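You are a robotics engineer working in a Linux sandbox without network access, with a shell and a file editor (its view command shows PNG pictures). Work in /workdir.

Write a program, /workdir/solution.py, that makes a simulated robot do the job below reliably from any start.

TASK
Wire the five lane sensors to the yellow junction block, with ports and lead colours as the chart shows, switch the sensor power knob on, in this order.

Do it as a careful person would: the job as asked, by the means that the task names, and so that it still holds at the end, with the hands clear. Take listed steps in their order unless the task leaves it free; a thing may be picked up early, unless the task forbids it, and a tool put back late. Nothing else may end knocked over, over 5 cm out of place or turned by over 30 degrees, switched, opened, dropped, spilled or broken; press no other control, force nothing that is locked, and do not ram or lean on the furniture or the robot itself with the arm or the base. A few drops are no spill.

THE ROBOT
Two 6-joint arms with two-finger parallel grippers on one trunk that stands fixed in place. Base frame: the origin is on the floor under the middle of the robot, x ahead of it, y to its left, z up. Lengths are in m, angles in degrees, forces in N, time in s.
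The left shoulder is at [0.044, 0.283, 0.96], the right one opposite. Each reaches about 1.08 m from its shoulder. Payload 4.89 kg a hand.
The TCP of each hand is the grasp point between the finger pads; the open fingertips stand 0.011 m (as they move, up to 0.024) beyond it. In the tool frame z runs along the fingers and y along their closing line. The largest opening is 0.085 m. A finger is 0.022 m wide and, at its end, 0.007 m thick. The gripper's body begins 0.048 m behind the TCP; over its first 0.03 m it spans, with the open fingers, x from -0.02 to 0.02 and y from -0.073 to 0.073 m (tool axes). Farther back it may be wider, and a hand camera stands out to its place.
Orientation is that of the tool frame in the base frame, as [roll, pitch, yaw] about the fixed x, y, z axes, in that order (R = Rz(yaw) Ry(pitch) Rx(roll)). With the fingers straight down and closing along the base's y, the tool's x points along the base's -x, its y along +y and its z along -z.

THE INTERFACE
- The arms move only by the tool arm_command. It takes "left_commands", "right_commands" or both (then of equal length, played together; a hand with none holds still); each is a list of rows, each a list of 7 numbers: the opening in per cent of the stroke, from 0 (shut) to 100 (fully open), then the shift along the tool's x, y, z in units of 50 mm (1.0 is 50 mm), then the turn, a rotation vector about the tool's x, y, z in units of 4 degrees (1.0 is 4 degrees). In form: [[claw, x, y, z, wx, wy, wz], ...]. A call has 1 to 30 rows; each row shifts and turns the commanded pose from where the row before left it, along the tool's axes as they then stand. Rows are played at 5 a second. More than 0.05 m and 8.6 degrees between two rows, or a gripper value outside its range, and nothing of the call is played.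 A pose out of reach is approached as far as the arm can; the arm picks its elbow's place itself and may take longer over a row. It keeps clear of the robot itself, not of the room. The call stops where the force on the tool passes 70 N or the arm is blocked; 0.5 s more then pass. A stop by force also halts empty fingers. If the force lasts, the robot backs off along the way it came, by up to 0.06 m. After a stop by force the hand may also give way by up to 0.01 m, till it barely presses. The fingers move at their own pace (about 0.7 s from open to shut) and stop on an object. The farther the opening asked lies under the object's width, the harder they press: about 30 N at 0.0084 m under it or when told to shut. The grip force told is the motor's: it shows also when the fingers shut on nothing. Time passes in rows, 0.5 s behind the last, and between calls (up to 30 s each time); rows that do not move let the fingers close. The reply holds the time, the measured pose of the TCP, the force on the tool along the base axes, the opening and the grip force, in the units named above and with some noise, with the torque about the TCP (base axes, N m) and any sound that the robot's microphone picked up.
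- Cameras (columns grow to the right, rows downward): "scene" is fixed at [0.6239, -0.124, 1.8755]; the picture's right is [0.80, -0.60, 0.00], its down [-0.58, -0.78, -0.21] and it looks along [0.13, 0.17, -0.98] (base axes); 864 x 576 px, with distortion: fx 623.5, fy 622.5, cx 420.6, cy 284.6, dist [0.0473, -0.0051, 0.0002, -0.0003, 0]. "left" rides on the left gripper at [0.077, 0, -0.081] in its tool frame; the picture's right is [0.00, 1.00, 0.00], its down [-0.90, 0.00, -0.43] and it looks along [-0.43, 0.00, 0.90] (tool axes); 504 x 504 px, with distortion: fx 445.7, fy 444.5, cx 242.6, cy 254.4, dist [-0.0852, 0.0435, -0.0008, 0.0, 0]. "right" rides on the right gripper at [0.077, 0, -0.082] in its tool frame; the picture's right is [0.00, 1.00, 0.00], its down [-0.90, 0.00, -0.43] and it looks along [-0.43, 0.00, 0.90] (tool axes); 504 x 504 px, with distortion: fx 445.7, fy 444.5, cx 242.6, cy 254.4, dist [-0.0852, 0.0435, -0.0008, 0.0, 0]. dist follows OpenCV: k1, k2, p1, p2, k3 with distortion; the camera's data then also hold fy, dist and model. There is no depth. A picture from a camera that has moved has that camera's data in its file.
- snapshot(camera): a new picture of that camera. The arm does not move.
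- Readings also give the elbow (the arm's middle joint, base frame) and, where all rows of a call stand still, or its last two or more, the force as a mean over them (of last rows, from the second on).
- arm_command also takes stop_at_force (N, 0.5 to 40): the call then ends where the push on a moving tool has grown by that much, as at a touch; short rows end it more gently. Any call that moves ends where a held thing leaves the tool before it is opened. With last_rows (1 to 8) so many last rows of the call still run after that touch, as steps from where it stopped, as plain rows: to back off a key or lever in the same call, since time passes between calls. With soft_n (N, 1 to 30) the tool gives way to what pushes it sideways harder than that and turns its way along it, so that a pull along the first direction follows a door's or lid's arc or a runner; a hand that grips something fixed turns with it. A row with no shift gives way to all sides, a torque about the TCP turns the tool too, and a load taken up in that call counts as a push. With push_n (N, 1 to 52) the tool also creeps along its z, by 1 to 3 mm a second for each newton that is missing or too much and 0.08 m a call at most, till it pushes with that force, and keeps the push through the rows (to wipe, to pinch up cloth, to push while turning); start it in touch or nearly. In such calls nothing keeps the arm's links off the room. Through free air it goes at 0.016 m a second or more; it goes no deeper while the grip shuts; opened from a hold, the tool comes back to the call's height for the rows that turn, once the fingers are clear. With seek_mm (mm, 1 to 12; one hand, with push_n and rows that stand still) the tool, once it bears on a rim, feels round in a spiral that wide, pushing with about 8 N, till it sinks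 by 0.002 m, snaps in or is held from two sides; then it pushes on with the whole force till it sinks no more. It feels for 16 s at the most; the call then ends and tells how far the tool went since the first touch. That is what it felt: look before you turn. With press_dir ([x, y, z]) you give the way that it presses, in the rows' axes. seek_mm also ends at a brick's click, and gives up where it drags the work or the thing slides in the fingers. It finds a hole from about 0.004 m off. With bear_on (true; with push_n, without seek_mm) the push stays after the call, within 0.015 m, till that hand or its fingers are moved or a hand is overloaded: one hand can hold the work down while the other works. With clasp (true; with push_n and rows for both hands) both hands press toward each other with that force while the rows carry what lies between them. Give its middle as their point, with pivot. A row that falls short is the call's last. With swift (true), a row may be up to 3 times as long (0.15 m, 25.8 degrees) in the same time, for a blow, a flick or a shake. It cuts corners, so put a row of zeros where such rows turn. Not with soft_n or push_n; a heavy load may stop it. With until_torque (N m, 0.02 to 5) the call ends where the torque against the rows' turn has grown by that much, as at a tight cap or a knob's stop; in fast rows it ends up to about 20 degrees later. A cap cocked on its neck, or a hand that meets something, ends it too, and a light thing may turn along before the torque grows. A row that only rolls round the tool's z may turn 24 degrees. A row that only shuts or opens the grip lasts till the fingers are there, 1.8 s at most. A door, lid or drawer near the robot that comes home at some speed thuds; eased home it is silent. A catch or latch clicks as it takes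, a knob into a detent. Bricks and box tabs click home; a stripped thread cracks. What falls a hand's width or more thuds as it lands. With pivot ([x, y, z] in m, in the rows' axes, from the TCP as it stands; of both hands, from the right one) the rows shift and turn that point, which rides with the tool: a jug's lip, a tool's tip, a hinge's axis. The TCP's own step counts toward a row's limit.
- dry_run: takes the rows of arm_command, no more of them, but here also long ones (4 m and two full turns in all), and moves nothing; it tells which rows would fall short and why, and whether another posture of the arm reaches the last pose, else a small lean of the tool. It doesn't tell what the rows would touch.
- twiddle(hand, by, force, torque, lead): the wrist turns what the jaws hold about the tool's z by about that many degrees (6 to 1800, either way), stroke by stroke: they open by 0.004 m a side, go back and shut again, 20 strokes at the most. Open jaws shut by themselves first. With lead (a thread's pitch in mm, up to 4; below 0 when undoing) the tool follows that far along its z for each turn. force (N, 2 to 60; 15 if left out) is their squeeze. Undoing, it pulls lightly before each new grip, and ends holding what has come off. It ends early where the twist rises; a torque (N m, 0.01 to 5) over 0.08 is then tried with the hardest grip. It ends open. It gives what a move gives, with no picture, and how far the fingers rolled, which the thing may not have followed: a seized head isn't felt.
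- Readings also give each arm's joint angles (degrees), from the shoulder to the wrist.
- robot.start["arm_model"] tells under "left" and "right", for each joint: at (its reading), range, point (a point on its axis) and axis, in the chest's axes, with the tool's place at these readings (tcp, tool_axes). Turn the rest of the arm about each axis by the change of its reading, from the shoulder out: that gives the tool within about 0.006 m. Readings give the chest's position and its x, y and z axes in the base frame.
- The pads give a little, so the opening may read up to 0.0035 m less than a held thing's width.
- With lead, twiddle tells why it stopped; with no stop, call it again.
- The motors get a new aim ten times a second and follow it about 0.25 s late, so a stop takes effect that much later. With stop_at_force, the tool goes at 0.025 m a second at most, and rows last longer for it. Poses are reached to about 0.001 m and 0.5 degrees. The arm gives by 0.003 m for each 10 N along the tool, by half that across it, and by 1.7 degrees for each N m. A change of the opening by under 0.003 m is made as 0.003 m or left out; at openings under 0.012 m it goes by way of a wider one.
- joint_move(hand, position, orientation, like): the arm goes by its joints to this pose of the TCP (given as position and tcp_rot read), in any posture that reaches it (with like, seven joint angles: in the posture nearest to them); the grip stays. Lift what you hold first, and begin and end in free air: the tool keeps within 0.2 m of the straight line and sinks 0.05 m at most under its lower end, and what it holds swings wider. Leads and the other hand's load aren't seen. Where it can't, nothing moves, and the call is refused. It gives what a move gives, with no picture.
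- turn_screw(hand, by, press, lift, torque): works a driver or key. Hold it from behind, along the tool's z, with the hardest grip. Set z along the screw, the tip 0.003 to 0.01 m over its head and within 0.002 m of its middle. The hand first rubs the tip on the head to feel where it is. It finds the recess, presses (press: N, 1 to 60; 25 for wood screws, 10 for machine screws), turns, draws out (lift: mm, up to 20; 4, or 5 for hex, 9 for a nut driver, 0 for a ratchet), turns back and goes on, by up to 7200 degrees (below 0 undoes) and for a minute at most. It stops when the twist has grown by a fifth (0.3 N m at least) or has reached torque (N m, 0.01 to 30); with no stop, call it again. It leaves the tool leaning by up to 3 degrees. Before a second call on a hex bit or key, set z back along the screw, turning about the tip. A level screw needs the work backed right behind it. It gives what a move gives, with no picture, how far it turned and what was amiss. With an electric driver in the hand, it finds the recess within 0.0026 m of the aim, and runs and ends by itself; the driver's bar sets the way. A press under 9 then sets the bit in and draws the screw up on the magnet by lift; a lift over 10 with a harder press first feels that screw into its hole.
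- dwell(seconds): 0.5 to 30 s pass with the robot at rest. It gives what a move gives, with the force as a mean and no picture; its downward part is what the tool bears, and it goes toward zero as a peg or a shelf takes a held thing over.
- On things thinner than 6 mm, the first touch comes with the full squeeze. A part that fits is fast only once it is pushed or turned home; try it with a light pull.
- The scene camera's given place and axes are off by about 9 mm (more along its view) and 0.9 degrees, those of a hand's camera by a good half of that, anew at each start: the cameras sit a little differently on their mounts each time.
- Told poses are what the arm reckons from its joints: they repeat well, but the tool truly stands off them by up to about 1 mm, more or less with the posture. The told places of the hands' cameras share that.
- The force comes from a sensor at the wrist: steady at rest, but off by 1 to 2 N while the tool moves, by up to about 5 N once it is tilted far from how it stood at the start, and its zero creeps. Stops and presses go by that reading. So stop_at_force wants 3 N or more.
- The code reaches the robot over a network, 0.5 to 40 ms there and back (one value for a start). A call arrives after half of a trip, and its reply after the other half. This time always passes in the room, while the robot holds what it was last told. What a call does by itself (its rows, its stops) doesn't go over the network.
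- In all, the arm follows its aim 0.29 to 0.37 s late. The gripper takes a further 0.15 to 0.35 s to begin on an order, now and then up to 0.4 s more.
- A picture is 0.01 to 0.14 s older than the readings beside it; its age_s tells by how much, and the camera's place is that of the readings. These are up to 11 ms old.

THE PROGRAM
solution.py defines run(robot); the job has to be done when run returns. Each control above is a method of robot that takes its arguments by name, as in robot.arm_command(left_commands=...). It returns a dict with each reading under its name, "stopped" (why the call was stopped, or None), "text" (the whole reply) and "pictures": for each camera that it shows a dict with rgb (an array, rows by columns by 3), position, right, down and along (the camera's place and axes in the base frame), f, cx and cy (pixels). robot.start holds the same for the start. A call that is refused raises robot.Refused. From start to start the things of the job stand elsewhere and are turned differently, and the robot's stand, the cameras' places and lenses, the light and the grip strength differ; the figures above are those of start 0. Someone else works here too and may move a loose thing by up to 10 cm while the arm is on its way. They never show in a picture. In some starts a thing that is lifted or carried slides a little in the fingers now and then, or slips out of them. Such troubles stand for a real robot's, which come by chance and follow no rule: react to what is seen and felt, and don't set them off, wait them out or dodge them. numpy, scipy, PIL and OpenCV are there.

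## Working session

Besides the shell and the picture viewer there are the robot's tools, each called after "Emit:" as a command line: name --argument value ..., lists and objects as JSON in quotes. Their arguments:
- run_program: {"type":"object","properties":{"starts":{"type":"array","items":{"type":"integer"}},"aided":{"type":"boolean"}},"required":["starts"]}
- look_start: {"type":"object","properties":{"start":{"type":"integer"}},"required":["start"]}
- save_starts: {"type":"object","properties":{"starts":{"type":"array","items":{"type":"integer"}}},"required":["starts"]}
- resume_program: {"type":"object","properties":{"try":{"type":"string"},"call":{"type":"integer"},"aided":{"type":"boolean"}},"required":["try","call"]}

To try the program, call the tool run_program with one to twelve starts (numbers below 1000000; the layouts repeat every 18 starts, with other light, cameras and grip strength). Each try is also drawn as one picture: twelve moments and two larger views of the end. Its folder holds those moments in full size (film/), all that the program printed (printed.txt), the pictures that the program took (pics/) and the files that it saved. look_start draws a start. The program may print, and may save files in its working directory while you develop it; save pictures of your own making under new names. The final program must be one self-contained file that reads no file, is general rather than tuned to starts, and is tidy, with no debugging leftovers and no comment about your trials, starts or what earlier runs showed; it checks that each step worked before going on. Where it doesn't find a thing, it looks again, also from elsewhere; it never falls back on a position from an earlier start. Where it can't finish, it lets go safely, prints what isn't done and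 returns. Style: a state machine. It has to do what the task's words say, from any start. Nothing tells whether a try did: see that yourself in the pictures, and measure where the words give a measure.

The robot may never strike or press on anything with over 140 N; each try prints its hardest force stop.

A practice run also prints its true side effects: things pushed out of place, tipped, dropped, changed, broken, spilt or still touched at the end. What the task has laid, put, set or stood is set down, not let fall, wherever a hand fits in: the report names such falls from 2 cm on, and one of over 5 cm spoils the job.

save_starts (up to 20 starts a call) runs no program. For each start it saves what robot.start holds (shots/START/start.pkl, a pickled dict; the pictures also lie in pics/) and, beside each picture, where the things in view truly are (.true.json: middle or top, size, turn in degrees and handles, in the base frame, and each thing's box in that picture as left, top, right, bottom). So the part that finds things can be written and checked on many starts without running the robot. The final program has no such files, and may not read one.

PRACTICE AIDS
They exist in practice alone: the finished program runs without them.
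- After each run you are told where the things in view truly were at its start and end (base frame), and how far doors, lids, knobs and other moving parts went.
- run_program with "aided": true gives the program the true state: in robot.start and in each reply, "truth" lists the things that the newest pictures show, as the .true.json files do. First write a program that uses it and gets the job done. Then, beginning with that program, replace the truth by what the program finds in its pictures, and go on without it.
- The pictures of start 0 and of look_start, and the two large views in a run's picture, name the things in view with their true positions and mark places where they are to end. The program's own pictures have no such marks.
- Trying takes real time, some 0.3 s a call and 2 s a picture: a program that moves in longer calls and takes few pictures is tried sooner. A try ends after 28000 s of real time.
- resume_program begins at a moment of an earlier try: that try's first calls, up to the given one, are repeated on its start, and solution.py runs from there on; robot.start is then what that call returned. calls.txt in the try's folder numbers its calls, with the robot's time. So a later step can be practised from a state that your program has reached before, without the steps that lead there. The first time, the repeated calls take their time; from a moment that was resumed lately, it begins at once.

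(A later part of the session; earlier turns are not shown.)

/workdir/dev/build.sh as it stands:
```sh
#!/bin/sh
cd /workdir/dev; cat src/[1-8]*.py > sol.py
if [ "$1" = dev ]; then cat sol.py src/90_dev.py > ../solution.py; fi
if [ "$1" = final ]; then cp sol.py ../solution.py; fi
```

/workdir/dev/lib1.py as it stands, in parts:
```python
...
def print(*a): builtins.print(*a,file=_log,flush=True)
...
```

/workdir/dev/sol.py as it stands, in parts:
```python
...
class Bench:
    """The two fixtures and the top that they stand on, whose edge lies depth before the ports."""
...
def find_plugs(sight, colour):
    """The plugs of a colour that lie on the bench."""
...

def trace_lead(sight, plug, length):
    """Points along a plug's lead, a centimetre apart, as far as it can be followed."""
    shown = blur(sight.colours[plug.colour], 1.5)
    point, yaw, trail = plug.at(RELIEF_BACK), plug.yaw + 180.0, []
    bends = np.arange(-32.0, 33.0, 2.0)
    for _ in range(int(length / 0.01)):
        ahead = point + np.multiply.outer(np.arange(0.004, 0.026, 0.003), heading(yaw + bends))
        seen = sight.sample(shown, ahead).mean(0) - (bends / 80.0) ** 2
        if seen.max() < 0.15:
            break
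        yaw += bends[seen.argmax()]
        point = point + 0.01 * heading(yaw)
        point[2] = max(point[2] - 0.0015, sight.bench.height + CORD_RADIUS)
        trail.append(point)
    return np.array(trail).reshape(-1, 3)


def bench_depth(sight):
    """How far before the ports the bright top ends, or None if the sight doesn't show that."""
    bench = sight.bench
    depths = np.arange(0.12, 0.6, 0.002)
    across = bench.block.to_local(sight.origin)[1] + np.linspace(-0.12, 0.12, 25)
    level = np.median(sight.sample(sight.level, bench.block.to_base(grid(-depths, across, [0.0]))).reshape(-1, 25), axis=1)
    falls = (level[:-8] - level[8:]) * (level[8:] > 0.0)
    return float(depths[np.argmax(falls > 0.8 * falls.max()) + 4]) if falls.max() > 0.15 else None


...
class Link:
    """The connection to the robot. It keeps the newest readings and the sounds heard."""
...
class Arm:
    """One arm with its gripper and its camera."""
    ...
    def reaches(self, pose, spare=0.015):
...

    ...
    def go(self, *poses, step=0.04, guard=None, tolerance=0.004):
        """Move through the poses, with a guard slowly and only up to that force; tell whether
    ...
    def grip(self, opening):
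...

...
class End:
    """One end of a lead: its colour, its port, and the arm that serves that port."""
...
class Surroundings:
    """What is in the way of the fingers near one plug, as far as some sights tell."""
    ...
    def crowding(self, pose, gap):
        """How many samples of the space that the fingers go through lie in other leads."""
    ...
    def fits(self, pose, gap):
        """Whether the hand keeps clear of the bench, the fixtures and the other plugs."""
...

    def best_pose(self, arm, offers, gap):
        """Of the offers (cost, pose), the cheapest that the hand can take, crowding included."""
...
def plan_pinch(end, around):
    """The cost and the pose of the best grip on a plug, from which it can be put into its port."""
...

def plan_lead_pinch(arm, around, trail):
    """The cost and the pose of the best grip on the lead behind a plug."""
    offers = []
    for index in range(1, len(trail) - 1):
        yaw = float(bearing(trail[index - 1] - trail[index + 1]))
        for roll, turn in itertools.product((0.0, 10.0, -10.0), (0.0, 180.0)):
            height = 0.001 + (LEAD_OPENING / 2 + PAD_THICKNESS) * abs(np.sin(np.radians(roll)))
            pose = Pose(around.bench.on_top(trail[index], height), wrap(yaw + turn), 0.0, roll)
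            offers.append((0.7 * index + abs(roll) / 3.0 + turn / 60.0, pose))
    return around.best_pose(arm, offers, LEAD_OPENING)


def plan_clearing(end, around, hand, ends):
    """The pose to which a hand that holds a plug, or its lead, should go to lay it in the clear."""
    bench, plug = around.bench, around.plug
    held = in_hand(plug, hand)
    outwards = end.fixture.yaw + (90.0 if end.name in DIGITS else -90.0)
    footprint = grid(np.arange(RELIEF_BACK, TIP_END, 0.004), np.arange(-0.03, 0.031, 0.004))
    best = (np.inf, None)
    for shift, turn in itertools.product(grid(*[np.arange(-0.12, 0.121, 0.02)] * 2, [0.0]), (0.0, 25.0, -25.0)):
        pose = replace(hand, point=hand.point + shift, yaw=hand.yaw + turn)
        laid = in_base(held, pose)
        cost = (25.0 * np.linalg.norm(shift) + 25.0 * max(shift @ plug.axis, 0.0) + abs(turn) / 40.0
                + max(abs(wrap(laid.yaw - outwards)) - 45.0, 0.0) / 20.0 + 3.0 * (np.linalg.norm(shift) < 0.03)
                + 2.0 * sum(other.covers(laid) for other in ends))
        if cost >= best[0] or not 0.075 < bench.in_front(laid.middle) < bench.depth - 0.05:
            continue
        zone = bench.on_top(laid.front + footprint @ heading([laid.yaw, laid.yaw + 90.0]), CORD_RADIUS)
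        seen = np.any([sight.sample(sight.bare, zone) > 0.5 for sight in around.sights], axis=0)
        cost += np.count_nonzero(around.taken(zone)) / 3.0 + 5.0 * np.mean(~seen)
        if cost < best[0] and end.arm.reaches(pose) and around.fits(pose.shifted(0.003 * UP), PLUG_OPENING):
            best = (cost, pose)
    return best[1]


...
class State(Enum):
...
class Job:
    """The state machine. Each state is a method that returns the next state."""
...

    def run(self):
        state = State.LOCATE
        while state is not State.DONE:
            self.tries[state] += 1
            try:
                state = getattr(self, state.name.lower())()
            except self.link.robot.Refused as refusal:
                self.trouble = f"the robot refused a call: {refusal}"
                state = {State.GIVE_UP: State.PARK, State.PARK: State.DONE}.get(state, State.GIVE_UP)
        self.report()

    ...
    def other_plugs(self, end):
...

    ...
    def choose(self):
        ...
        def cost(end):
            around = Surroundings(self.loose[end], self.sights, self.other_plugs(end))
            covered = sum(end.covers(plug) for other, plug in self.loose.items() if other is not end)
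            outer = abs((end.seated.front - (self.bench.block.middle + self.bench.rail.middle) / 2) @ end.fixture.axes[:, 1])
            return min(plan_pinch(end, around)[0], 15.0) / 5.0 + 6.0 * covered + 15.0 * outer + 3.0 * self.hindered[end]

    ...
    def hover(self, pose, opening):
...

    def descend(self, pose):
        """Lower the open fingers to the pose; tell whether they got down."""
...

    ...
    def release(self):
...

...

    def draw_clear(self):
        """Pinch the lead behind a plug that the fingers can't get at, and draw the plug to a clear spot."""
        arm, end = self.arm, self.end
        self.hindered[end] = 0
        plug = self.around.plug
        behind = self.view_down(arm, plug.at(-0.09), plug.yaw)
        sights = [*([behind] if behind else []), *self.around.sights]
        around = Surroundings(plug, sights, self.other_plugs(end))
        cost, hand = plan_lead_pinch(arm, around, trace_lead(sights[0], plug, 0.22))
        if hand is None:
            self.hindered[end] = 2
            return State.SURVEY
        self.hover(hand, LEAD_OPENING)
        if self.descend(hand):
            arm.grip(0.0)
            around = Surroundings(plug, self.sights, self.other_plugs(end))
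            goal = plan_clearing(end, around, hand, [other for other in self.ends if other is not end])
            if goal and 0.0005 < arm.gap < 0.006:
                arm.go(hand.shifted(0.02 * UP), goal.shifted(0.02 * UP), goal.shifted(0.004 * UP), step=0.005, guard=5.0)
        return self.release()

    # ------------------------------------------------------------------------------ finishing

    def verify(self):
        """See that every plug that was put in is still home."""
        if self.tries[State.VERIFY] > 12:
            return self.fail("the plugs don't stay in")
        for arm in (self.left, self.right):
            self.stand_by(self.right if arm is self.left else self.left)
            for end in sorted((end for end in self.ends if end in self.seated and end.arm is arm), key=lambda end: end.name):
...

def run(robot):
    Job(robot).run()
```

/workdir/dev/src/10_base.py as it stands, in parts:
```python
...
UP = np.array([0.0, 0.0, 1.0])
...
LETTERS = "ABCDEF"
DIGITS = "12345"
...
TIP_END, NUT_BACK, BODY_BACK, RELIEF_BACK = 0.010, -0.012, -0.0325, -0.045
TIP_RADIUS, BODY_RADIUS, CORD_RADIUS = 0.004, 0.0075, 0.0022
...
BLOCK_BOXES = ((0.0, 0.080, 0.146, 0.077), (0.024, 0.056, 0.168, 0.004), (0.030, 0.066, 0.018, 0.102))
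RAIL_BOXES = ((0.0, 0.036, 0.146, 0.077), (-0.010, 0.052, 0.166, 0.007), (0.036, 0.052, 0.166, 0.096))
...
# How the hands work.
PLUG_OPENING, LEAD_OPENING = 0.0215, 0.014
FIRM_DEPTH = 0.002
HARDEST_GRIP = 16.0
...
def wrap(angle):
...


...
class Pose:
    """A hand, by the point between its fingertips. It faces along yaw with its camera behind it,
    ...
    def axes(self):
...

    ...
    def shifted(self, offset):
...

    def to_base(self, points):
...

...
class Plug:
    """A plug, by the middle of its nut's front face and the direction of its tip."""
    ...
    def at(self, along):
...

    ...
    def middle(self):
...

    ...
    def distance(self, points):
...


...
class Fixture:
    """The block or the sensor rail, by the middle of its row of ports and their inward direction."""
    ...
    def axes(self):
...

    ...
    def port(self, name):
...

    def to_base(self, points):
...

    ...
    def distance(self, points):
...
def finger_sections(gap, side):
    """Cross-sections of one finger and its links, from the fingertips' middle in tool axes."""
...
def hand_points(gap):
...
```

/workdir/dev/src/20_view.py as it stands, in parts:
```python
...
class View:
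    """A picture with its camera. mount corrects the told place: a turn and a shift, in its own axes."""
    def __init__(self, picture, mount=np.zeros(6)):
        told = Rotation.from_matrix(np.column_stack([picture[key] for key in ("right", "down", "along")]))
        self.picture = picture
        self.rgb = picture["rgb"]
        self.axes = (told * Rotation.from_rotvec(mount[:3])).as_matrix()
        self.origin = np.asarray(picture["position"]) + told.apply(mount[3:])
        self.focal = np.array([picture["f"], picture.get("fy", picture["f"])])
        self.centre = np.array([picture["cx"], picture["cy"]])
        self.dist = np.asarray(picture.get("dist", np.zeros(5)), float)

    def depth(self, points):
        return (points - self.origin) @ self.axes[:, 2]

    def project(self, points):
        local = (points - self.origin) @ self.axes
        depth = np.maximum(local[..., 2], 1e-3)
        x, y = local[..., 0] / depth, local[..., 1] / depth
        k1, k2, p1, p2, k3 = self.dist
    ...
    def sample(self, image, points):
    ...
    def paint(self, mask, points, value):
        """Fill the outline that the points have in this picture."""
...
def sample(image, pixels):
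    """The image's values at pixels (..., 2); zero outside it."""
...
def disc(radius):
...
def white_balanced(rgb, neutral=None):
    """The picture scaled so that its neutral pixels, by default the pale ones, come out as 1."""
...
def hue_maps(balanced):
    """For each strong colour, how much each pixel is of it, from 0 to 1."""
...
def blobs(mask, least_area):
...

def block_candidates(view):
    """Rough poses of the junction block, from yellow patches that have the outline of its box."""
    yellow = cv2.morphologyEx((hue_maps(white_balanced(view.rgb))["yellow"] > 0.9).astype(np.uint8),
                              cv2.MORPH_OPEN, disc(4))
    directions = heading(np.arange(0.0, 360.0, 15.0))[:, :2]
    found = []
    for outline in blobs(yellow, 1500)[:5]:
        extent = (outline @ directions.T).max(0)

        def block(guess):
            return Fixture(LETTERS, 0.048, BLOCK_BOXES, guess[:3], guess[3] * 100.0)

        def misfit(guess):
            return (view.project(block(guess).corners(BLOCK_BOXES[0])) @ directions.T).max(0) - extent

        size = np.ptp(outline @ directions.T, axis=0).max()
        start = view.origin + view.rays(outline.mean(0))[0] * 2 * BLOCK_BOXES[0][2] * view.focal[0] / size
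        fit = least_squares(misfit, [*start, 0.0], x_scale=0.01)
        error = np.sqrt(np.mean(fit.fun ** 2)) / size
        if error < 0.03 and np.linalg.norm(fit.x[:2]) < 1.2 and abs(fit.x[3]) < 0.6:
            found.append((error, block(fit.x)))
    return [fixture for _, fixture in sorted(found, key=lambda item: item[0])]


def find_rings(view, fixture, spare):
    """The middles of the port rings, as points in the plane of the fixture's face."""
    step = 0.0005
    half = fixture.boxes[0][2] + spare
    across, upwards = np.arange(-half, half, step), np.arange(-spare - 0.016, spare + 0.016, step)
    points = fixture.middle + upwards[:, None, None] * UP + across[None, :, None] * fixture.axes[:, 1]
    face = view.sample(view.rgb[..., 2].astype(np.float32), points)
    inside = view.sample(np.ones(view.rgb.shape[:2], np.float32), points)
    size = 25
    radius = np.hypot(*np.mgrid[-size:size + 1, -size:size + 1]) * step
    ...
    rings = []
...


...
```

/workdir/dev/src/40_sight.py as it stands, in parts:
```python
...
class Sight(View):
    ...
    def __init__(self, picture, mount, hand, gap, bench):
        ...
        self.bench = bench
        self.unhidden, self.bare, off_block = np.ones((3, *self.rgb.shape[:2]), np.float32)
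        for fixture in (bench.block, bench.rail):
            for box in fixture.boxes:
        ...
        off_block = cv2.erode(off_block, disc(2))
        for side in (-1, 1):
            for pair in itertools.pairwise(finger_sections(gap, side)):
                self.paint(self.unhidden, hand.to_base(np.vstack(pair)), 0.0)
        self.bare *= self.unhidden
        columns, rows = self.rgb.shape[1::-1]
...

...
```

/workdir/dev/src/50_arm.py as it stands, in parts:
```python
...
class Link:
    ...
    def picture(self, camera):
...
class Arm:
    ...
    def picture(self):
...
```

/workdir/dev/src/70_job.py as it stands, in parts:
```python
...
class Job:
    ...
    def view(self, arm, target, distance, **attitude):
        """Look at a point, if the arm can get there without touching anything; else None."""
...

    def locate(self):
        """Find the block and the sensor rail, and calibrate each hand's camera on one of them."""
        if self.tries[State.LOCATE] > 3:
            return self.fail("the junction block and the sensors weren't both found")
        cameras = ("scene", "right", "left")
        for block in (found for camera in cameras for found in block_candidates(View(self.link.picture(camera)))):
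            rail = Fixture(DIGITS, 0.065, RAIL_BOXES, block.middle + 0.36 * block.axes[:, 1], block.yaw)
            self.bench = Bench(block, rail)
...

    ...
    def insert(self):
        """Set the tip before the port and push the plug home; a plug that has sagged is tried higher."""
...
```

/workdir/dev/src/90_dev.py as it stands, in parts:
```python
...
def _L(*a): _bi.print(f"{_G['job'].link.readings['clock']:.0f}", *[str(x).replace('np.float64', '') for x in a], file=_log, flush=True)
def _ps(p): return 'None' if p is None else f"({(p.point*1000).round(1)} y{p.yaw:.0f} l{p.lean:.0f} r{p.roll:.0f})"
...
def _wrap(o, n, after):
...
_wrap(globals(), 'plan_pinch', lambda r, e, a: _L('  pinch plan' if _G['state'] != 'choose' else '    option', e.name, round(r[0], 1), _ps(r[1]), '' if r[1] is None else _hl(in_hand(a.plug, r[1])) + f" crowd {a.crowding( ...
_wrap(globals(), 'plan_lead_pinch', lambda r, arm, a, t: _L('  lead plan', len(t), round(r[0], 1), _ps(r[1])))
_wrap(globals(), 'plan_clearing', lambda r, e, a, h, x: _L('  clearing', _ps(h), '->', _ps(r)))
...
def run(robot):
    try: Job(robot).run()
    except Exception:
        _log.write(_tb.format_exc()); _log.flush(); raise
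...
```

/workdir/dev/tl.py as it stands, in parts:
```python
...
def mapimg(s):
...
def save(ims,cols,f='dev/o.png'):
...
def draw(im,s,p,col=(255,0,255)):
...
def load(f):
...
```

View /workdir/dev/o.png

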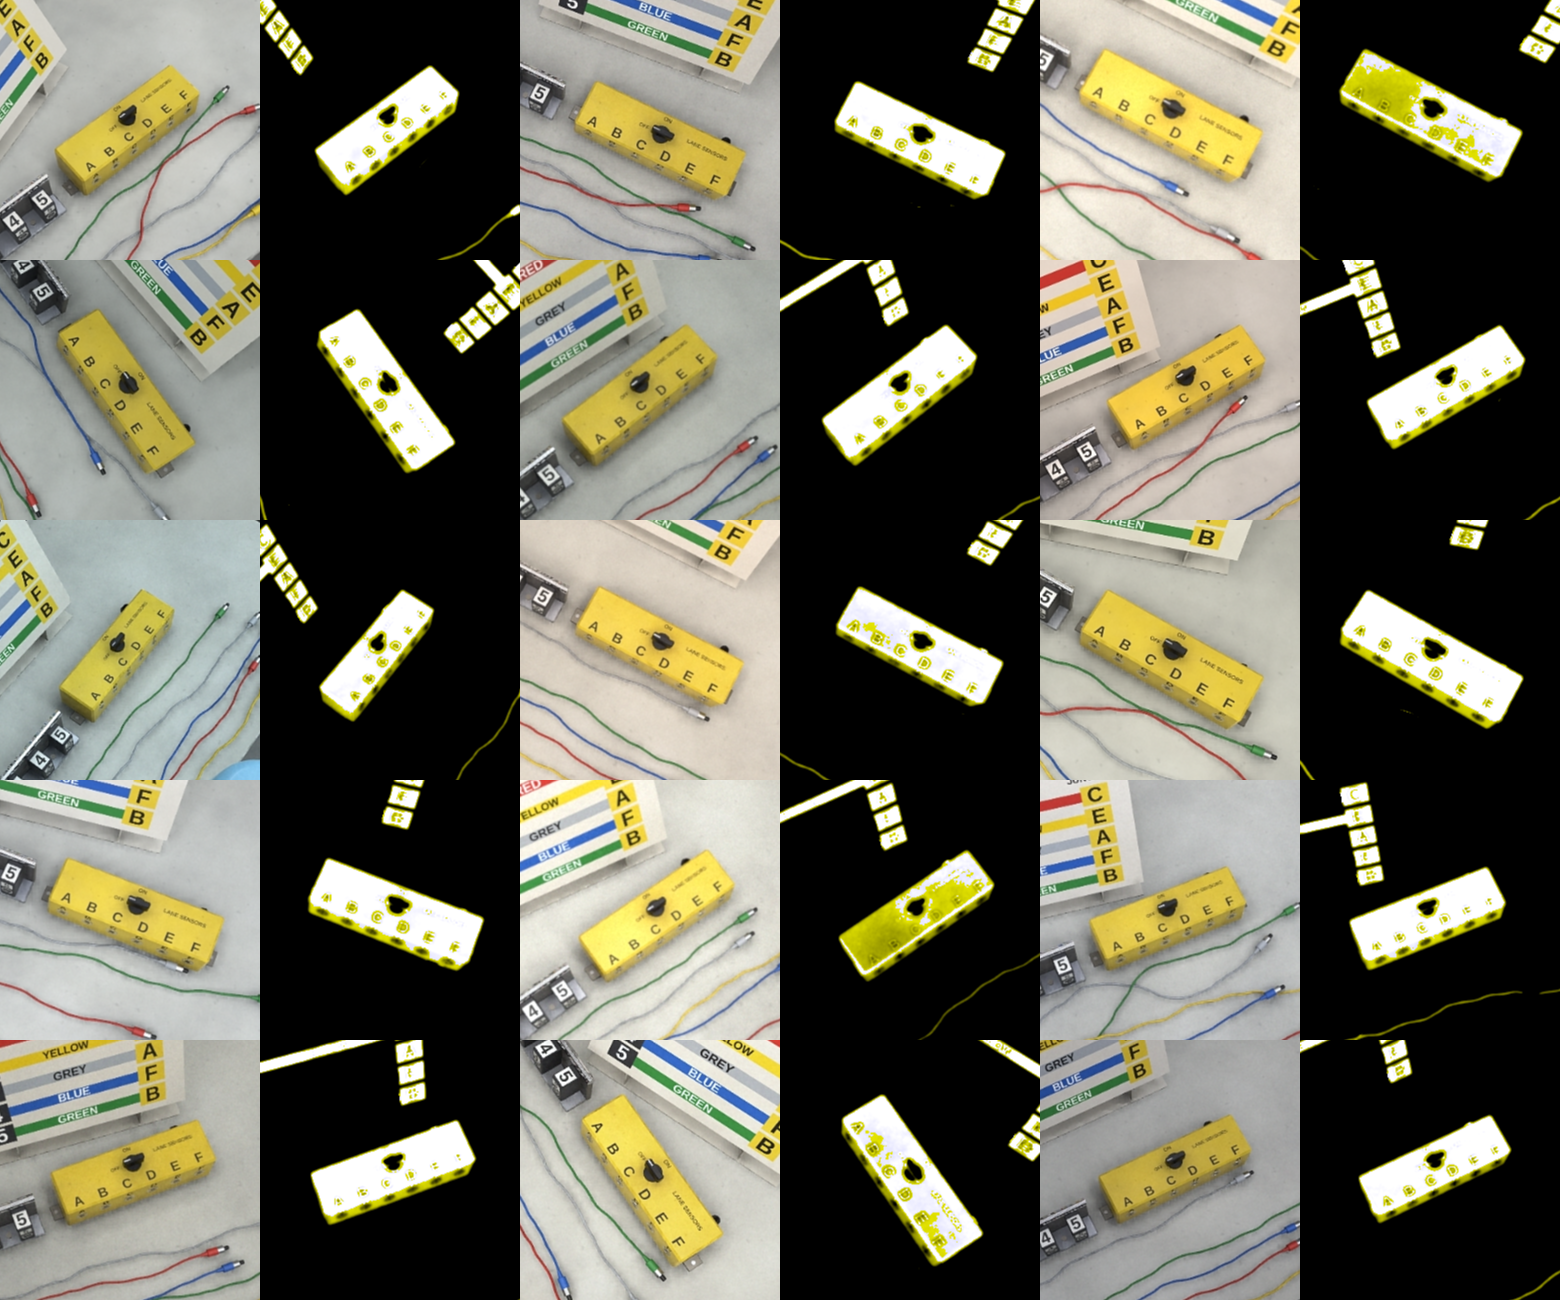

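```bash
cd /workdir && cat > dev/ed.py <<'EOF'
def sub(f,a,b):
    s=open(f).read(); assert s.count(a)==1,(f,a,s.count(a)); open(f,'w').write(s.replace(a,b))
def between(f,a,b,new):
    s=open(f).read(); i=s.index(a); j=s.index(b,i); open(f,'w').write(s[:i]+new+s[j:])
B,V,C,S,A,PL,J,D=['/workdir/dev/src/'+n for n in ('10_base.py','20_view.py','30_chart.py','40_sight.py','50_arm.py','60_plan.py','70_job.py','90_dev.py')]
EOF
python - <<'EOF'
import sys; sys.path.insert(0,'dev')
from ed import *
sub(V,'''def block_candidates(view):
    """Rough poses of the junction block, from yellow patches that have the outline of its box."""
    yellow = cv2.morphologyEx((hue_maps(white_balanced(view.rgb))["yellow"] > 0.9).astype(np.uint8),
                              cv2.MORPH_OPEN, disc(4))
''','''def block_candidates(view):
    """Rough poses of the junction block, from whole yellow patches that have the outline of its box."""
    yellow = cv2.morphologyEx((hue_maps(white_balanced(view.rgb))["yellow"] > 0.25).astype(np.uint8),
                              cv2.MORPH_OPEN, disc(4))
    inner = cv2.erode(view.unhidden, disc(4), borderValue=0.0)
''')
sub(V,'''    for outline in blobs(yellow, 1500)[:5]:
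''','''    for outline in blobs(yellow, 1500)[:5]:
        if not inner[outline[:, 1], outline[:, 0]].all():
            continue
''')
sub(V,'''        self.dist = np.asarray(picture.get("dist", np.zeros(5)), float)
''','''        self.dist = np.asarray(picture.get("dist", np.zeros(5)), float)
        self.unhidden = np.ones(self.rgb.shape[:2], np.float32)

    def hide_fingers(self, hand, gap):
        for side in (-1, 1):
            for pair in itertools.pairwise(finger_sections(gap, side)):
                self.paint(self.unhidden, hand.to_base(np.vstack(pair)), 0.0)
        return self
''')
sub(V,"view.sample(np.ones(view.rgb.shape[:2], np.float32), points)","view.sample(view.unhidden, points)")
sub(S,"        self.unhidden, self.bare, off_block = np.ones((3, *self.rgb.shape[:2]), np.float32)\n","        self.bare, off_block = np.ones((2, *self.rgb.shape[:2]), np.float32)\n")
sub(S,'''        for side in (-1, 1):
            for pair in itertools.pairwise(finger_sections(gap, side)):
                self.paint(self.unhidden, hand.to_base(np.vstack(pair)), 0.0)
''','''        self.hide_fingers(hand, gap)
''')
sub(J,'''        cameras = ("scene", "right", "left")
        for block in (found for camera in cameras for found in block_candidates(View(self.link.picture(camera)))):
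''','''        for block in itertools.chain.from_iterable(map(block_candidates, self.first_views())):
''')
sub(J,'''    def locate(self):
''','''    def first_views(self):
        yield View(self.link.picture("scene"))
        for arm in (self.right, self.left):
            yield View(arm.picture()).hide_fingers(arm.pose, arm.gap)

    def locate(self):
''')
EOF
sh dev/build.sh; python dev/t6.py
```

```text
0 [[6, 2, 30, 0]]; 1 [[-14, 32, 27, 0]]; 2 [[7, 1, 15, 0]]; 3 [[-14, -31, 10, 0]]; 4 [[3, 8, 19, 0]]; 5 [[4, -4, 27, 0]]; 6 [[26, 3, 3, 0]]; 7 [[-13, -19, 19, 0]]; 8 [[23, 14, 9, 1]]; 9 [[2, -4, 16, 0]]; 10 [[-9, 8, 6, 0]]; 11 [[10, 15, 9, 0]]; 12 [[11, -7, 29, 0]]; 13 [[-9, -3, 37, 0]]; 14 [[-9, -31, 16, 0]]; 15 [[1, -6, 13, 0]]; 16 [[20, 17, 2, 0]]; 17 [[-11, -4, 16, -1]]; 18 [[12, -8, 16, 0]]; 19 [[5, 6, 34, 0]]; 20 [[-19, -4, 28, 0]]; 21 [[-6, 21, 1, 0]]; 22 [[23, -5, -24, 0]]; 23 [[3, -8, -4, 0]]; 24 [[-8, -9, -10, -1]]; 25 [[-12, -30, 15, 0]]; 26 [[-4, -1, 6, 0]]; 27 [[-3, 7, -6, 0]]; 28 [[21, 0, -4, 0]]; 29 [[-7, 1, 22, 0]]; 30 [[-23, 4, 28, 0]]; 31 [[-11, -12, 13, 0]]; 32 [[15, 11, 13, 0]]; 33 [[2, 5, 14, 0]]; 34 [[0, 32, 8, 0]]; 35 [[14, 6, 4, -1]]; 36 [[2, -10, 8, 0]]; 37 [[0, 11, 22, 0]]; 
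```

```bash
cd /workdir && for s in 4 5 17; do echo START $s; grep -v "pic p" runs/009_start$s/log.txt | grep -A14 -m2 -B5 "DRAW_CLEAR" | grep -v loose | cut -c1-200 | head -34; done
```

```text
START 4
328 == CHOOSE  call 162
328     option A inf None 
328 == EXAMINE grey A h0 call 162
334   above <grey [852.9 -82.1 746.8] y-71 p0 s0.64> err [-1.1 -0.1 -1.2]
334   pinch plan A inf None 
334 == DRAW_CLEAR grey A h1 call 164
336   lead plan 11 104.5 ([831.4  12.8 742.8] y-77 l0 r10)
343     ! right   ([830.6  12.8 746.3] y-77 l0 r10) F [-0.4, 0.2, 1.6] gap 0.0144 None stopped in row 3 (right hand): the force on the tool changed by as much as was asked; the commanded pose now l
343     go failed right ([830.6  12.8 746.3] y-77 l0 r10) -> ([831.4  12.8 742.8] y-77 l0 r10) {'step': 0.003, 'guard': 4.0}
343   descend False [-0.8  0.1  3.5] [-0.4, 0.2, 1.6]
347 == SURVEY  call 171
351 == CHOOSE  call 174
351     option A inf None 
351 == EXAMINE grey A h0 call 174
356   above <grey [856.6 -83.2 746.8] y-72 p0 s0.62> err [-0.4 -0.2 -1.2]
356   pinch plan A inf None 
356 == DRAW_CLEAR grey A h1 call 176
358   lead plan 11 inf None
358 == SURVEY  call 178
362 == CHOOSE  call 181
362     option A inf None 
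362 == EXAMINE red 1 h0 call 181
368   above <red [646.7 534.2 746.8] y87 p0 s0.90> err [-0.3 -0.8 -1.2]
368   pinch plan 1 0.0 ([646.6 531.9 741.9] y87 l8 r0) along -19.8 depth 4.9 y 0.0 lean 8 crowd 0
368 == PINCH red 1 h0 call 183
371   raised <red [646.7 534.2 746.8] y87 p-0 s0.91> err [-0.3 -0.8 -1.2]
371   pinch plan 1 0.0 ([646.6 531.9 741.9] y87 l8 r0) along -19.8 depth 4.9 y 0.0 lean 8 crowd 0
376   descend True [-0.2  0.7 -0. ] [-0.3, -0.1, 0.4]
378     grip 0.0 gap 0.0148 f 43.4 [-0.7, -0.3, -0.1]
378 == CARRY red 1 h0 call 189
START 5
324     option E 100.4 ([ 620.5 -277.1  744.7] y-96 l16 r0) along -24.3 depth 2.2 y -0.0 lean 16 crowd 98
324     option A inf None 
324 == EXAMINE grey A h0 call 161
331   above <grey [ 856.4 -247.6  747. ] y-89 p0 s0.59> err [-1.6  0.4 -1. ]
331   pinch plan A inf None 
331 == DRAW_CLEAR grey A h1 call 163
333   lead plan 11 inf None
333 == SURVEY  call 165
338 == CHOOSE  call 168
338     option E 113.4 ([ 620.6 -277.4  744.7] y-96 l16 r0) along -24.3 depth 2.2 y 0.0 lean 16 crowd 111
338     option A inf None 
338 == EXAMINE red 1 h0 call 168
345   above <red [668.6 504.1 747. ] y93 p0 s0.90> err [-1.4 -1.9 -1. ]
345   pinch plan 1 0.0 ([668.8 501.8 742.1] y93 l8 r0) along -19.8 depth 4.9 y 0.0 lean 8 crowd 0
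345 == PINCH red 1 h0 call 170
348   raised <red [668.5 504.3 747. ] y93 p-0 s0.91> err [-1.5 -1.7 -1. ]
348   pinch plan 1 0.0 ([668.7 502.  742.1] y93 l8 r0) along -19.8 depth 4.9 y -0.0 lean 8 crowd 0
353   descend True [-0.6  0.8  0.3] [0.2, 0.0, 0.9]
355     grip 0.0 gap 0.0148 f 26.1 [0.0, 0.3, 1.2]
--
415     option E 105.4 ([ 619.3 -276.3  744.7] y-97 l16 r0) along -24.3 depth 2.2 y 0.0 lean 16 crowd 103
415     option A inf None 
415 == EXAMINE grey A h2 call 206
422   above <grey [ 860.7 -239.4  747. ] y75 p0 s0.51> err [ 0.7 14.6 -1. ]
422   pinch plan A inf None 
422 == DRAW_CLEAR grey A h3 call 208
429   lead plan 0 inf None
429 == SURVEY  call 210
434 == CHOOSE  call 213
434     option E 108.4 ([ 619.3 -276.5  744.7] y-97 l16 r0) along -24.3 depth 2.2 y -0.0 lean 16 crowd 106
434     option A inf None 
434 == EXAMINE grey A h2 call 213
440   above <grey [ 860.9 -238.4  747. ] y75 p0 s0.52> err [ 0.9 15.6 -1. ]
440   pinch plan A inf None 
START 17
415 == CHOOSE  call 208
415     option F inf None 
415 == EXAMINE blue F h0 call 208
420   above <blue [ 835.5 -128.7  746.9] y-94 p0 s0.89> err [ 0.5  1.3 -1.1]
420   pinch plan F inf None 
420 == DRAW_CLEAR blue F h1 call 210
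423   lead plan 10 inf None
423 == SURVEY  call 212
428 == CHOOSE  call 215
428     option F inf None 
428 == EXAMINE yellow E h0 call 215
433   above <yellow [ 710.4 -265.4  746.9] y-94 p0 s0.92> err [ 0.4  1.6 -1.1]
433   pinch plan E 0.0 ([ 710.5 -263.1  741.9] y-94 l8 r0) along -19.8 depth 4.9 y -0.0 lean 8 crowd 0
433 == PINCH yellow E h0 call 217
436   raised <yellow [ 710.4 -265.6  746.9] y-94 p-0 s0.91> err [ 0.4  1.4 -1.1]
436   pinch plan E 0.0 ([ 710.6 -263.3  741.9] y-94 l8 r0) along -19.8 depth 4.9 y -0.0 lean 8 crowd 0
441   descend True [ 0.3  0.6 -0.4] [0.0, 0.3, 1.6]
443     grip 0.0 gap 0.0147 f 38.5 [-0.1, 0.5, 1.3]
443 == CARRY yellow E h0 call 223
--
470 == CHOOSE  call 237
470     option F inf None 
470 == EXAMINE blue F h2 call 237
475   above <blue [ 835.4 -128.8  746.9] y-94 p0 s0.90> err [ 0.4  1.2 -1.1]
475   pinch plan F inf None 
475 == DRAW_CLEAR blue F h3 call 239
478   lead plan 10 inf None
478 == SURVEY  call 241
483 == CHOOSE  call 244
483     option F inf None 
483 == EXAMINE blue F h2 call 244
488   above <blue [ 835.6 -129.   746.9] y-94 p0 s0.89> err [ 0.6  1.  -1.1]
488   pinch plan F inf None 
488 == DRAW_CLEAR blue F h3 call 246
```

```bash
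cd /workdir && python - <<'EOF'
import sys; sys.path.insert(0,'dev')
from tl import *
ims=[]
for st in (4,5,17):
    fs=sorted(glob.glob(f'runs/009_start{st}/p*.pkl'))
    k=[i for i,f in enumerate(fs) if 'draw_clear' in f][0]
    sv=[f for f in fs[:k] if 'survey_right' in f][-1]
    for f in (sv,fs[k-1],fs[k]): ims.append(np.rot90(load(f)['pic']['rgb'],2)); print(f)
save(ims,3)
EOF
```

```text
runs/009_start4/p050_survey_right.pkl
runs/009_start4/p051_examine_right.pkl
runs/009_start4/p052_draw_clear_right.pkl
runs/009_start5/p050_survey_right.pkl
runs/009_start5/p051_examine_right.pkl
runs/009_start5/p052_draw_clear_right.pkl
runs/009_start17/p063_survey_right.pkl
runs/009_start17/p064_examine_right.pkl
runs/009_start17/p065_draw_clear_right.pkl
```

View /workdir/dev/o.png

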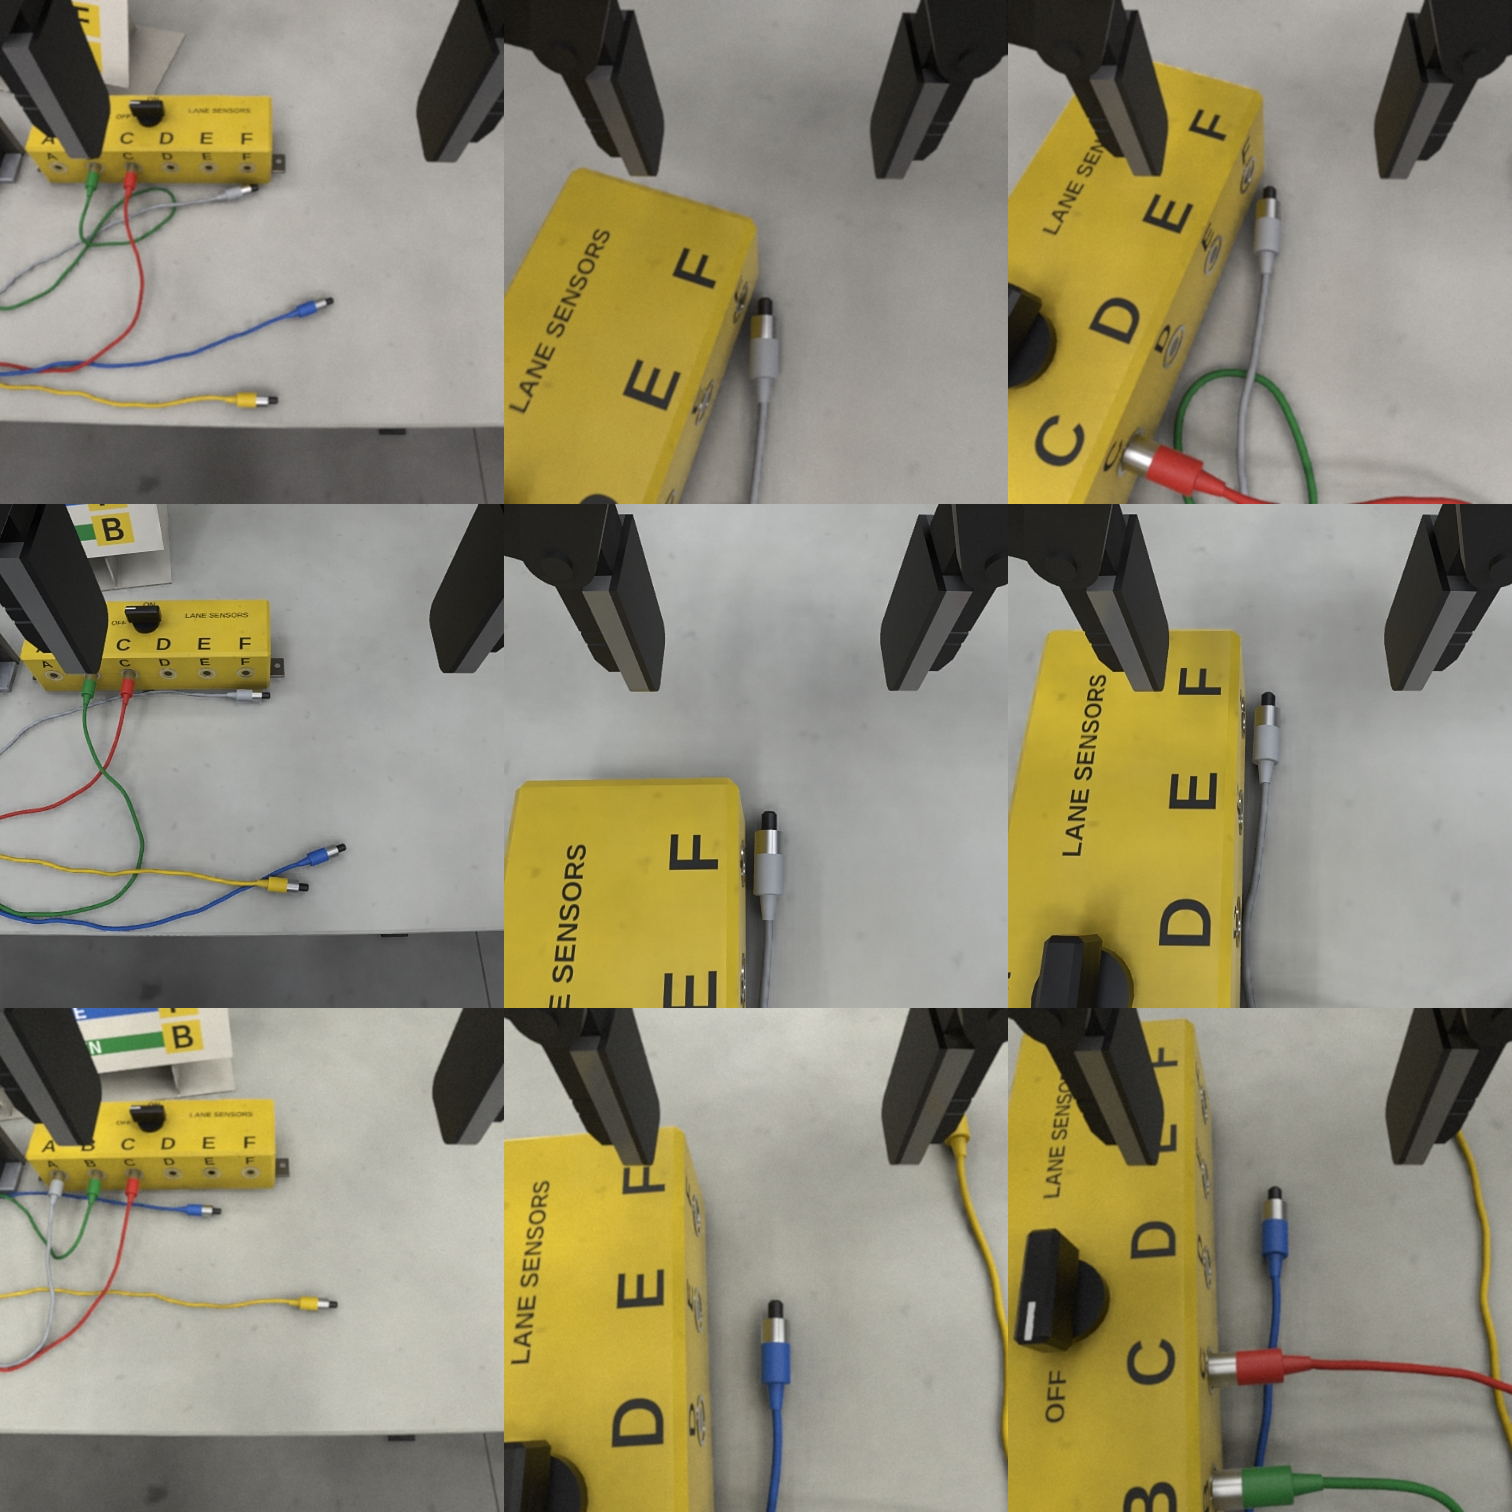

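```bash
cd /workdir && python - <<'EOF'
import sys; sys.path.insert(0,'dev')
from ed import *
between(S,"def trace_lead(","def bench_depth(","")
between(PL,"def plan_lead_pinch(","def plan_clearing(",'''def plan_shoulder_grip(arm, around):
    """The cost and the pose of the best lengthwise grip, which needs no room beside the plug: one
    fingertip comes down before its nut and one behind its body."""
    plug, offers = around.plug, []
    pitch = np.degrees(np.arcsin(plug.axis[2]))
    for side, askew, lean, offset in itertools.product((1.0, -1.0), (0.0, 12.0, -12.0), (0.0, 10.0, 20.0, 30.0), (0.0, 0.003)):
        hand = Pose(np.zeros(3), wrap(plug.yaw - 90.0 * side + askew), lean, side * pitch)
        pose = hand.shifted(plug.at(BODY_BACK / 2) + hand.axes @ [offset, 0.0, -SHOULDER_HEIGHT])
        offers.append((abs(askew) / 6.0 + lean / 10.0 + offset / 0.002 + abs(hand.yaw) / 90.0, pose))
    return around.best_pose(arm, offers, SHOULDER_OPENING)


''')
sub(PL,"""to which a hand that holds a plug, or its lead, should go""","""to which a hand that holds a plug should go""")
sub(PL,"around.fits(pose.shifted(0.003 * UP), PLUG_OPENING)","around.fits(pose.shifted(0.003 * UP), SHOULDER_OPENING * 0.6)")
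sub(B,"PLUG_OPENING, LEAD_OPENING = 0.0215, 0.014\n","PLUG_OPENING, SHOULDER_OPENING = 0.0215, 0.041\nSHOULDER_HEIGHT = 0.0032\n")
between(J,"    def draw_clear(self):","    # ------------------------------------------------------------------------------ finishing",'''    def draw_clear(self):
        """Take a plug that the fingers can't get beside by its shoulders, and draw it to a clear spot."""
        arm, end, plug = self.arm, self.end, self.around.plug
        _, hand = plan_shoulder_grip(arm, self.around)
        if hand is None:
            return State.SURVEY
        self.hover(hand, SHOULDER_OPENING)
        self.descend(hand)
        if np.linalg.norm(arm.pose.point - hand.point) < 0.004:
            arm.grip(0.0)
            around = Surroundings(plug, self.sights, self.other_plugs(end))
            goal = plan_clearing(end, around, hand, [other for other in self.ends if other is not end])
            if goal and abs(arm.gap + BODY_BACK) < 0.004:
                goal = goal.shifted((self.bench.height + BODY_RADIUS - plug.middle[2]) * UP)
                arm.go(hand.shifted(0.008 * UP), goal.shifted(0.008 * UP), goal.shifted(0.001 * UP), step=0.005, guard=5.0)
                self.hindered[end] = 0
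        return self.release()

''')
sub(J,"""            return min(plan_pinch(end, around)[0], 15.0) / 5.0 + 6.0""","""            effort, pose = plan_pinch(end, around)
            return (min(effort, 15.0) / 5.0 if pose else -1.0) + 6.0""")
sub(J,'''    def run(self):
        state = State.LOCATE
''','''    def run(self, state=State.LOCATE):
''')
sub(D,"_wrap(globals(), 'plan_lead_pinch', lambda r, arm, a, t: _L('  lead plan', len(t), round(r[0], 1), _ps(r[1])))","_wrap(globals(), 'plan_shoulder_grip', lambda r, arm, a: _L('  shoulder plan', round(r[0], 1), _ps(r[1])))")
between(D,"def run(robot):","    except Exception:",'''def _resume(robot):
    import glob
    folder, upto = open('/workdir/dev/resume.txt').read().split()
    s = _pk.load(open('/workdir/shots/0/start.pkl', 'rb')); robot.start = {k: s[k] for k in ('arm_model', 'chest position', 'chest axes')} | robot.dwell(seconds=0.5)
    j = Job(robot); _G['job'] = j
    for f in sorted(glob.glob(f'/workdir/runs/{folder}/p*.pkl')):
        if int(f.split('/')[-1][1:4]) > int(upto): break
        d = _pk.load(open(f, 'rb'))
        if 'mount' in d: getattr(j, f[:-4].split('_')[-1]).mount = d['mount']
    bm, by, rm, ry, dep = d['bench']
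    j.bench = Bench(Fixture(LETTERS, 0.048, BLOCK_BOXES, bm, by), Fixture(DIGITS, 0.065, RAIL_BOXES, rm, ry), dep)
    for c, (a, b) in {'red': '1C', 'yellow': '2E', 'grey': '3A', 'blue': '4F', 'green': '5B'}.items():
        j.ends += [End(c, j.bench.rail, a, j.left), End(c, j.bench.block, b, j.right)]
    j.seated = {e for e in j.ends if (e.colour, e.name) in d['seated']}; j.tries[State.SURVEY] = 1
    j.run(State.SURVEY)
def run(robot):
    try: Job(robot).run() if robot.start.get('clock') == 0 else _resume(robot)
''')
EOF
sh dev/build.sh dev; echo "009_start5 50" > dev/resume.txt; grep -n "p050" -B3 -A2 runs/009_start5/log.txt | cut -c1-150
```

```text
177-320   out grey 3 -1.9
178-320 == SURVEY  call 158
179-324     pic p049_survey_left
180:324     pic p050_survey_right
181-324   loose depth 0.292 ['1:red [668 499] y93 s0.82', 'E:yel [ 620 -279] y-96 s0.86', 'F:blu [ 649 -324] y-70 s0.85', 'A:gre [ 858 -243] y-91 s0.8
182-324 == CHOOSE  call 161
```

Emit:
resume_program --try "009_start5" --call 161 --aided true

```text
start 5: the program ran to its end; ended at 655 s after 163 calls; force stops 0; side effects: none; picture: runs/010_start5/film.png
truly, at the start (base frame, m): yellow lead middle [0.615, -0.084, 0.745]; yellow plug middle [0.614, 0.258, 0.747], turned -8.0 degrees; yellow plug middle [0.615, -0.426, 0.747], turned 177.0 degrees; red lead middle [0.699, 0.136, 0.743]; red plug middle [0.675, 0.49, 0.747], turned 7.0 degrees; red plug middle [0.724, -0.217, 0.747], turned 7.0 degrees; blue lead middle [0.615, 0.0, 0.743]; blue plug middle [0.648, 0.336, 0.747], turned -6.0 degrees; blue plug middle [0.654, -0.338, 0.747], turned 17.0 degrees; green lead middle [0.802, -0.056, 0.743]; green plug middle [0.742, 0.294, 0.747], turned 180.0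 degrees; green plug middle [0.869, -0.403, 0.747], turned -170.0 degrees; grey lead middle [0.822, 0.11, 0.743]; grey plug middle [0.796, 0.452, 0.747], turned 177.0 degrees; grey plug middle [0.862, -0.229, 0.747], turned 178.0 degrees; sensor power knob middle [0.918, -0.125, 0.829], turned to 0.0 degrees (shut 0.0, open 90.0)
truly, at the end (base frame, m): yellow lead middle [0.729, 0.057, 0.764]; yellow plug middle [0.853, 0.3, 0.78], turned 90.0 degrees; yellow plug middle [0.853, -0.197, 0.78], turned 89.0 degrees; red lead middle [0.712, 0.136, 0.753]; red plug middle [0.853, 0.365, 0.78], turned -86.0 degrees; red plug middle [0.853, -0.101, 0.78], turned 99.0 degrees; blue lead middle [0.706, -0.027, 0.758]; blue plug middle [0.853, 0.17, 0.78], turned 73.0 degrees; blue plug middle [0.853, -0.245, 0.78], turned -87.0 degrees; green lead middle [0.679, 0.002, 0.753]; green plug middle [0.853, 0.105, 0.78], turned -79.0 degrees; green plug middle [0.853, -0.053, 0.78], turned -94.0 degrees; grey lead middle [0.713, 0.089, 0.755]; grey plug middle [0.853, 0.235, 0.78], turned 83.0 degrees; grey plug middle [0.853, -0.005, 0.78], turned -92.0 degrees; sensor power knob middle [0.918, -0.125, 0.829], turned to 90.0 degrees (shut 0.0, open 90.0)
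truly, parts that move: sensor power knob turns from 0 (shut) to 90 (open) degrees: 0 at the start, 0 to 90 on the way, 90 at the end
All five sensors are wired and the power is on.
```

```bash
cd /workdir && python dev/seq.py 010; grep -v "pic p" runs/010_start5/log.txt | cut -c1-220 | head -40
```

```text
010_start5 655 END cpu 18 |  A:.DRAW(g0.0) A:.DRAW(g32.0) A:pci 1:pci E:p!g!d F:pci E:pci VERIFY K K
326 == SURVEY  call 0
326   loose depth 0.292 ['1:red [668 499] y93 s0.82', 'E:yel [ 620 -279] y-96 s0.86', 'F:blu [ 649 -324] y-70 s0.85', 'A:gre [ 858 -243] y-91 s0.84']  []
326 == CHOOSE  call 2
326     option E 103.4 ([ 620.4 -277.3  744.7] y-96 l16 r0) along -24.3 depth 2.2 y -0.0 lean 16 crowd 101
326     option A inf None 
326 == EXAMINE grey A h0 call 2
332   above <grey [ 856.5 -248.1  747. ] y-89 p0 s0.58> err [-1.5 -0.1 -1. ]
332   pinch plan A inf None 
332 == DRAW_CLEAR grey A h1 call 4
332   shoulder plan 6.6 ([ 852.4 -248.5  748.3] y-11 l30 r-0)
341   descend True [ 0.4 -0.1  0.2] [-0.2, 1.8, 0.2]
344     grip 0.0 gap 0.0 f 16.2 [-0.6, 2.1, 2.8]
344   clearing ([ 852.4 -248.5  748.3] y-11 l30 r-0) -> ([ 772.4 -288.5  748.3] y-36 l30 r-0)
348 == SURVEY  call 10
351   loose depth 0.292 ['1:red [669 499] y94 s0.83', 'E:yel [ 620 -279] y-96 s0.86', 'F:blu [ 649 -324] y-70 s0.85', 'A:gre [ 862 -261] y-89 s0.78']  []
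351 == CHOOSE  call 13
351     option E 108.8 ([ 620.4 -277.6  743.6] y-96 l16 r0) along -24.0 depth 3.3 y 0.0 lean 16 crowd 107
351     option A inf None 
351 == EXAMINE grey A h1 call 13
358   above <grey [ 861.7 -264.9  747. ] y-87 p0 s0.57> err [-0.3  0.1  0. ]
358   pinch plan A inf None 
358 == DRAW_CLEAR grey A h2 call 15
358   shoulder plan 2.5 ([ 858.3 -266.3  749.7] y3 l10 r-0)
367   descend True [-0.1  0.1  0.2] [-0.2, 2.0, 0.1]
369     grip 0.0 gap 0.032 f 25.9 [-0.3, 0.5, 2.0]
369   clearing ([ 858.3 -266.3  749.7] y3 l10 r-0) -> ([ 778.3 -306.3  749.7] y3 l10 r-0)
379 == SURVEY  call 22
382   loose depth 0.292 ['1:red [669 499] y94 s0.82', 'E:yel [ 620 -280] y-96 s0.86', 'F:blu [ 649 -324] y-70 s0.85', 'A:gre [ 783 -302] y-90 s0.80']  []
382 == CHOOSE  call 25
382     option E 108.4 ([ 620.3 -277.7  744.7] y-96 l16 r0) along -24.3 depth 2.2 y 0.0 lean 16 crowd 106
382 == EXAMINE grey A h0 call 25
388   above <grey [ 782.2 -304.8  747. ] y-90 p-0 s0.81> err [-0.8  0.2  0. ]
388   pinch plan A 0.0 ([ 782.2 -302.5  742.1] y-90 l8 r0) along -19.8 depth 4.9 y -0.0 lean 8 crowd 0
388 == PINCH grey A h0 call 27
391   raised <grey [ 782.2 -304.8  747. ] y-90 p-0 s0.84> err [-0.8  0.2 -0. ]
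391   pinch plan A 0.0 ([ 782.2 -302.5  742.1] y-90 l8 r0) along -19.8 depth 4.9 y 0.0 lean 8 crowd 0
397   descend True [-0.5  0.2 -0.3] [0.3, 1.2, -0.6]
398     grip 0.0 gap 0.0148 f 25.8 [0.7, 1.2, -0.2]
398 == CARRY grey A h0 call 33
415   hold gap 0.0148 along -20.0 depth 5.2 y 0.0 lean 8 err [-0.2  0.3 -0.4] [90]
```

```bash
cd /workdir && ls runs/010_start5/*.pkl | head -8; python - <<'EOF'
import sys; sys.path.insert(0,'dev')
from tl import *
np.set_printoptions(suppress=True,precision=1)
d=load('runs/010_start5/p003_examine_right.pkl'); s=d['s']
st=pickle.load(open('shots/0/start.pkl','rb'))
class R: start=st
arm=Arm(Link(R),'right')
plug=find_plugs(s,'grey')[0]; print(plug)
others=[Plug(c,d['B'].block.port(n),d['B'].block.axes[:,0]) for c,n in d['seated'] if n in LETTERS]
ar=Surroundings(plug,[s],others)
for askew,lean,offset in itertools.product((0,-12),(0,10,20,30),(0,0.003)):
    hand=Pose(np.zeros(3),wrap(plug.yaw+90+askew),lean,0); pose=hand.shifted(plug.at(BODY_BACK/2)+hand.axes@[offset,0,-SHOULDER_HEIGHT])
    pts=pose.to_base(hand_points(0.041))
    print(askew,lean,offset,arm.reaches(pose),ar.fits(pose,0.041),round(d['B'].distance(pts).min()*1000,1),ar.crowding(pose,0.041))
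ims=[]
for f in ['runs/010_start5/p003_examine_right.pkl','runs/009_start4/p051_examine_right.pkl','runs/009_start5/p064_examine_right.pkl']:
    try: s=load(f)['s']
    except Exception as e: print(e); continue
    im=s.rgb.copy()
    for p in find_plugs(s,'grey'): draw(im,s,p)
    ims+=[im,mapimg(s)]
save(ims,2)
EOF
ls runs/009_start5/ | grep examine_right | tr '\n' ' '
```

```text
runs/010_start5/p001_survey_left.pkl
runs/010_start5/p002_survey_right.pkl
runs/010_start5/p003_examine_right.pkl
runs/010_start5/p004_survey_left.pkl
runs/010_start5/p005_survey_right.pkl
runs/010_start5/p006_examine_right.pkl
runs/010_start5/p007_survey_left.pkl
runs/010_start5/p008_survey_right.pkl
Plug(colour='grey', front=array([ 0.9, -0.3,  0.7]), axis=array([ 0., -1.,  0.]), score=np.float64(0.583340190590769))
0 0 0 True False -2.4 43
0 0 0.003 True False 0.1 44
0 10 0 True True 3.2 43
0 10 0.003 True True 6.1 27
0 20 0 True True 5.6 22
0 20 0.003 True True 8.4 9
0 30 0 True True 7.8 11
0 30 0.003 True True 10.4 6
-12 0 0 True False -12.7 54
-12 0 0.003 True False -9.7 54
-12 10 0 True False -4.4 43
-12 10 0.003 True False -1.5 14
-12 20 0 True False 0.2 17
-12 20 0.003 True True 2.9 2
-12 30 0 True True 2.6 9
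-12 30 0.003 True True 5.2 0
[Errno 2] No such file or directory: 'runs/009_start5/p064_examine_right.pkl'
p021_examine_right.pkl p033_examine_right.pkl p051_examine_right.pkl p061_examine_right.pkl p062_examine_right.pkl p063_examine_right.pkl p067_examine_right.pkl p071_examine_right.pkl p075_examine_right.pkl p079_examine_right.pkl p083_examine_right.pkl p087_examine_right.pkl p091_examine_right.pkl p095_examine_right.pkl p099_examine_right.pkl p103_examine_right.pkl p107_examine_right.pkl 
```

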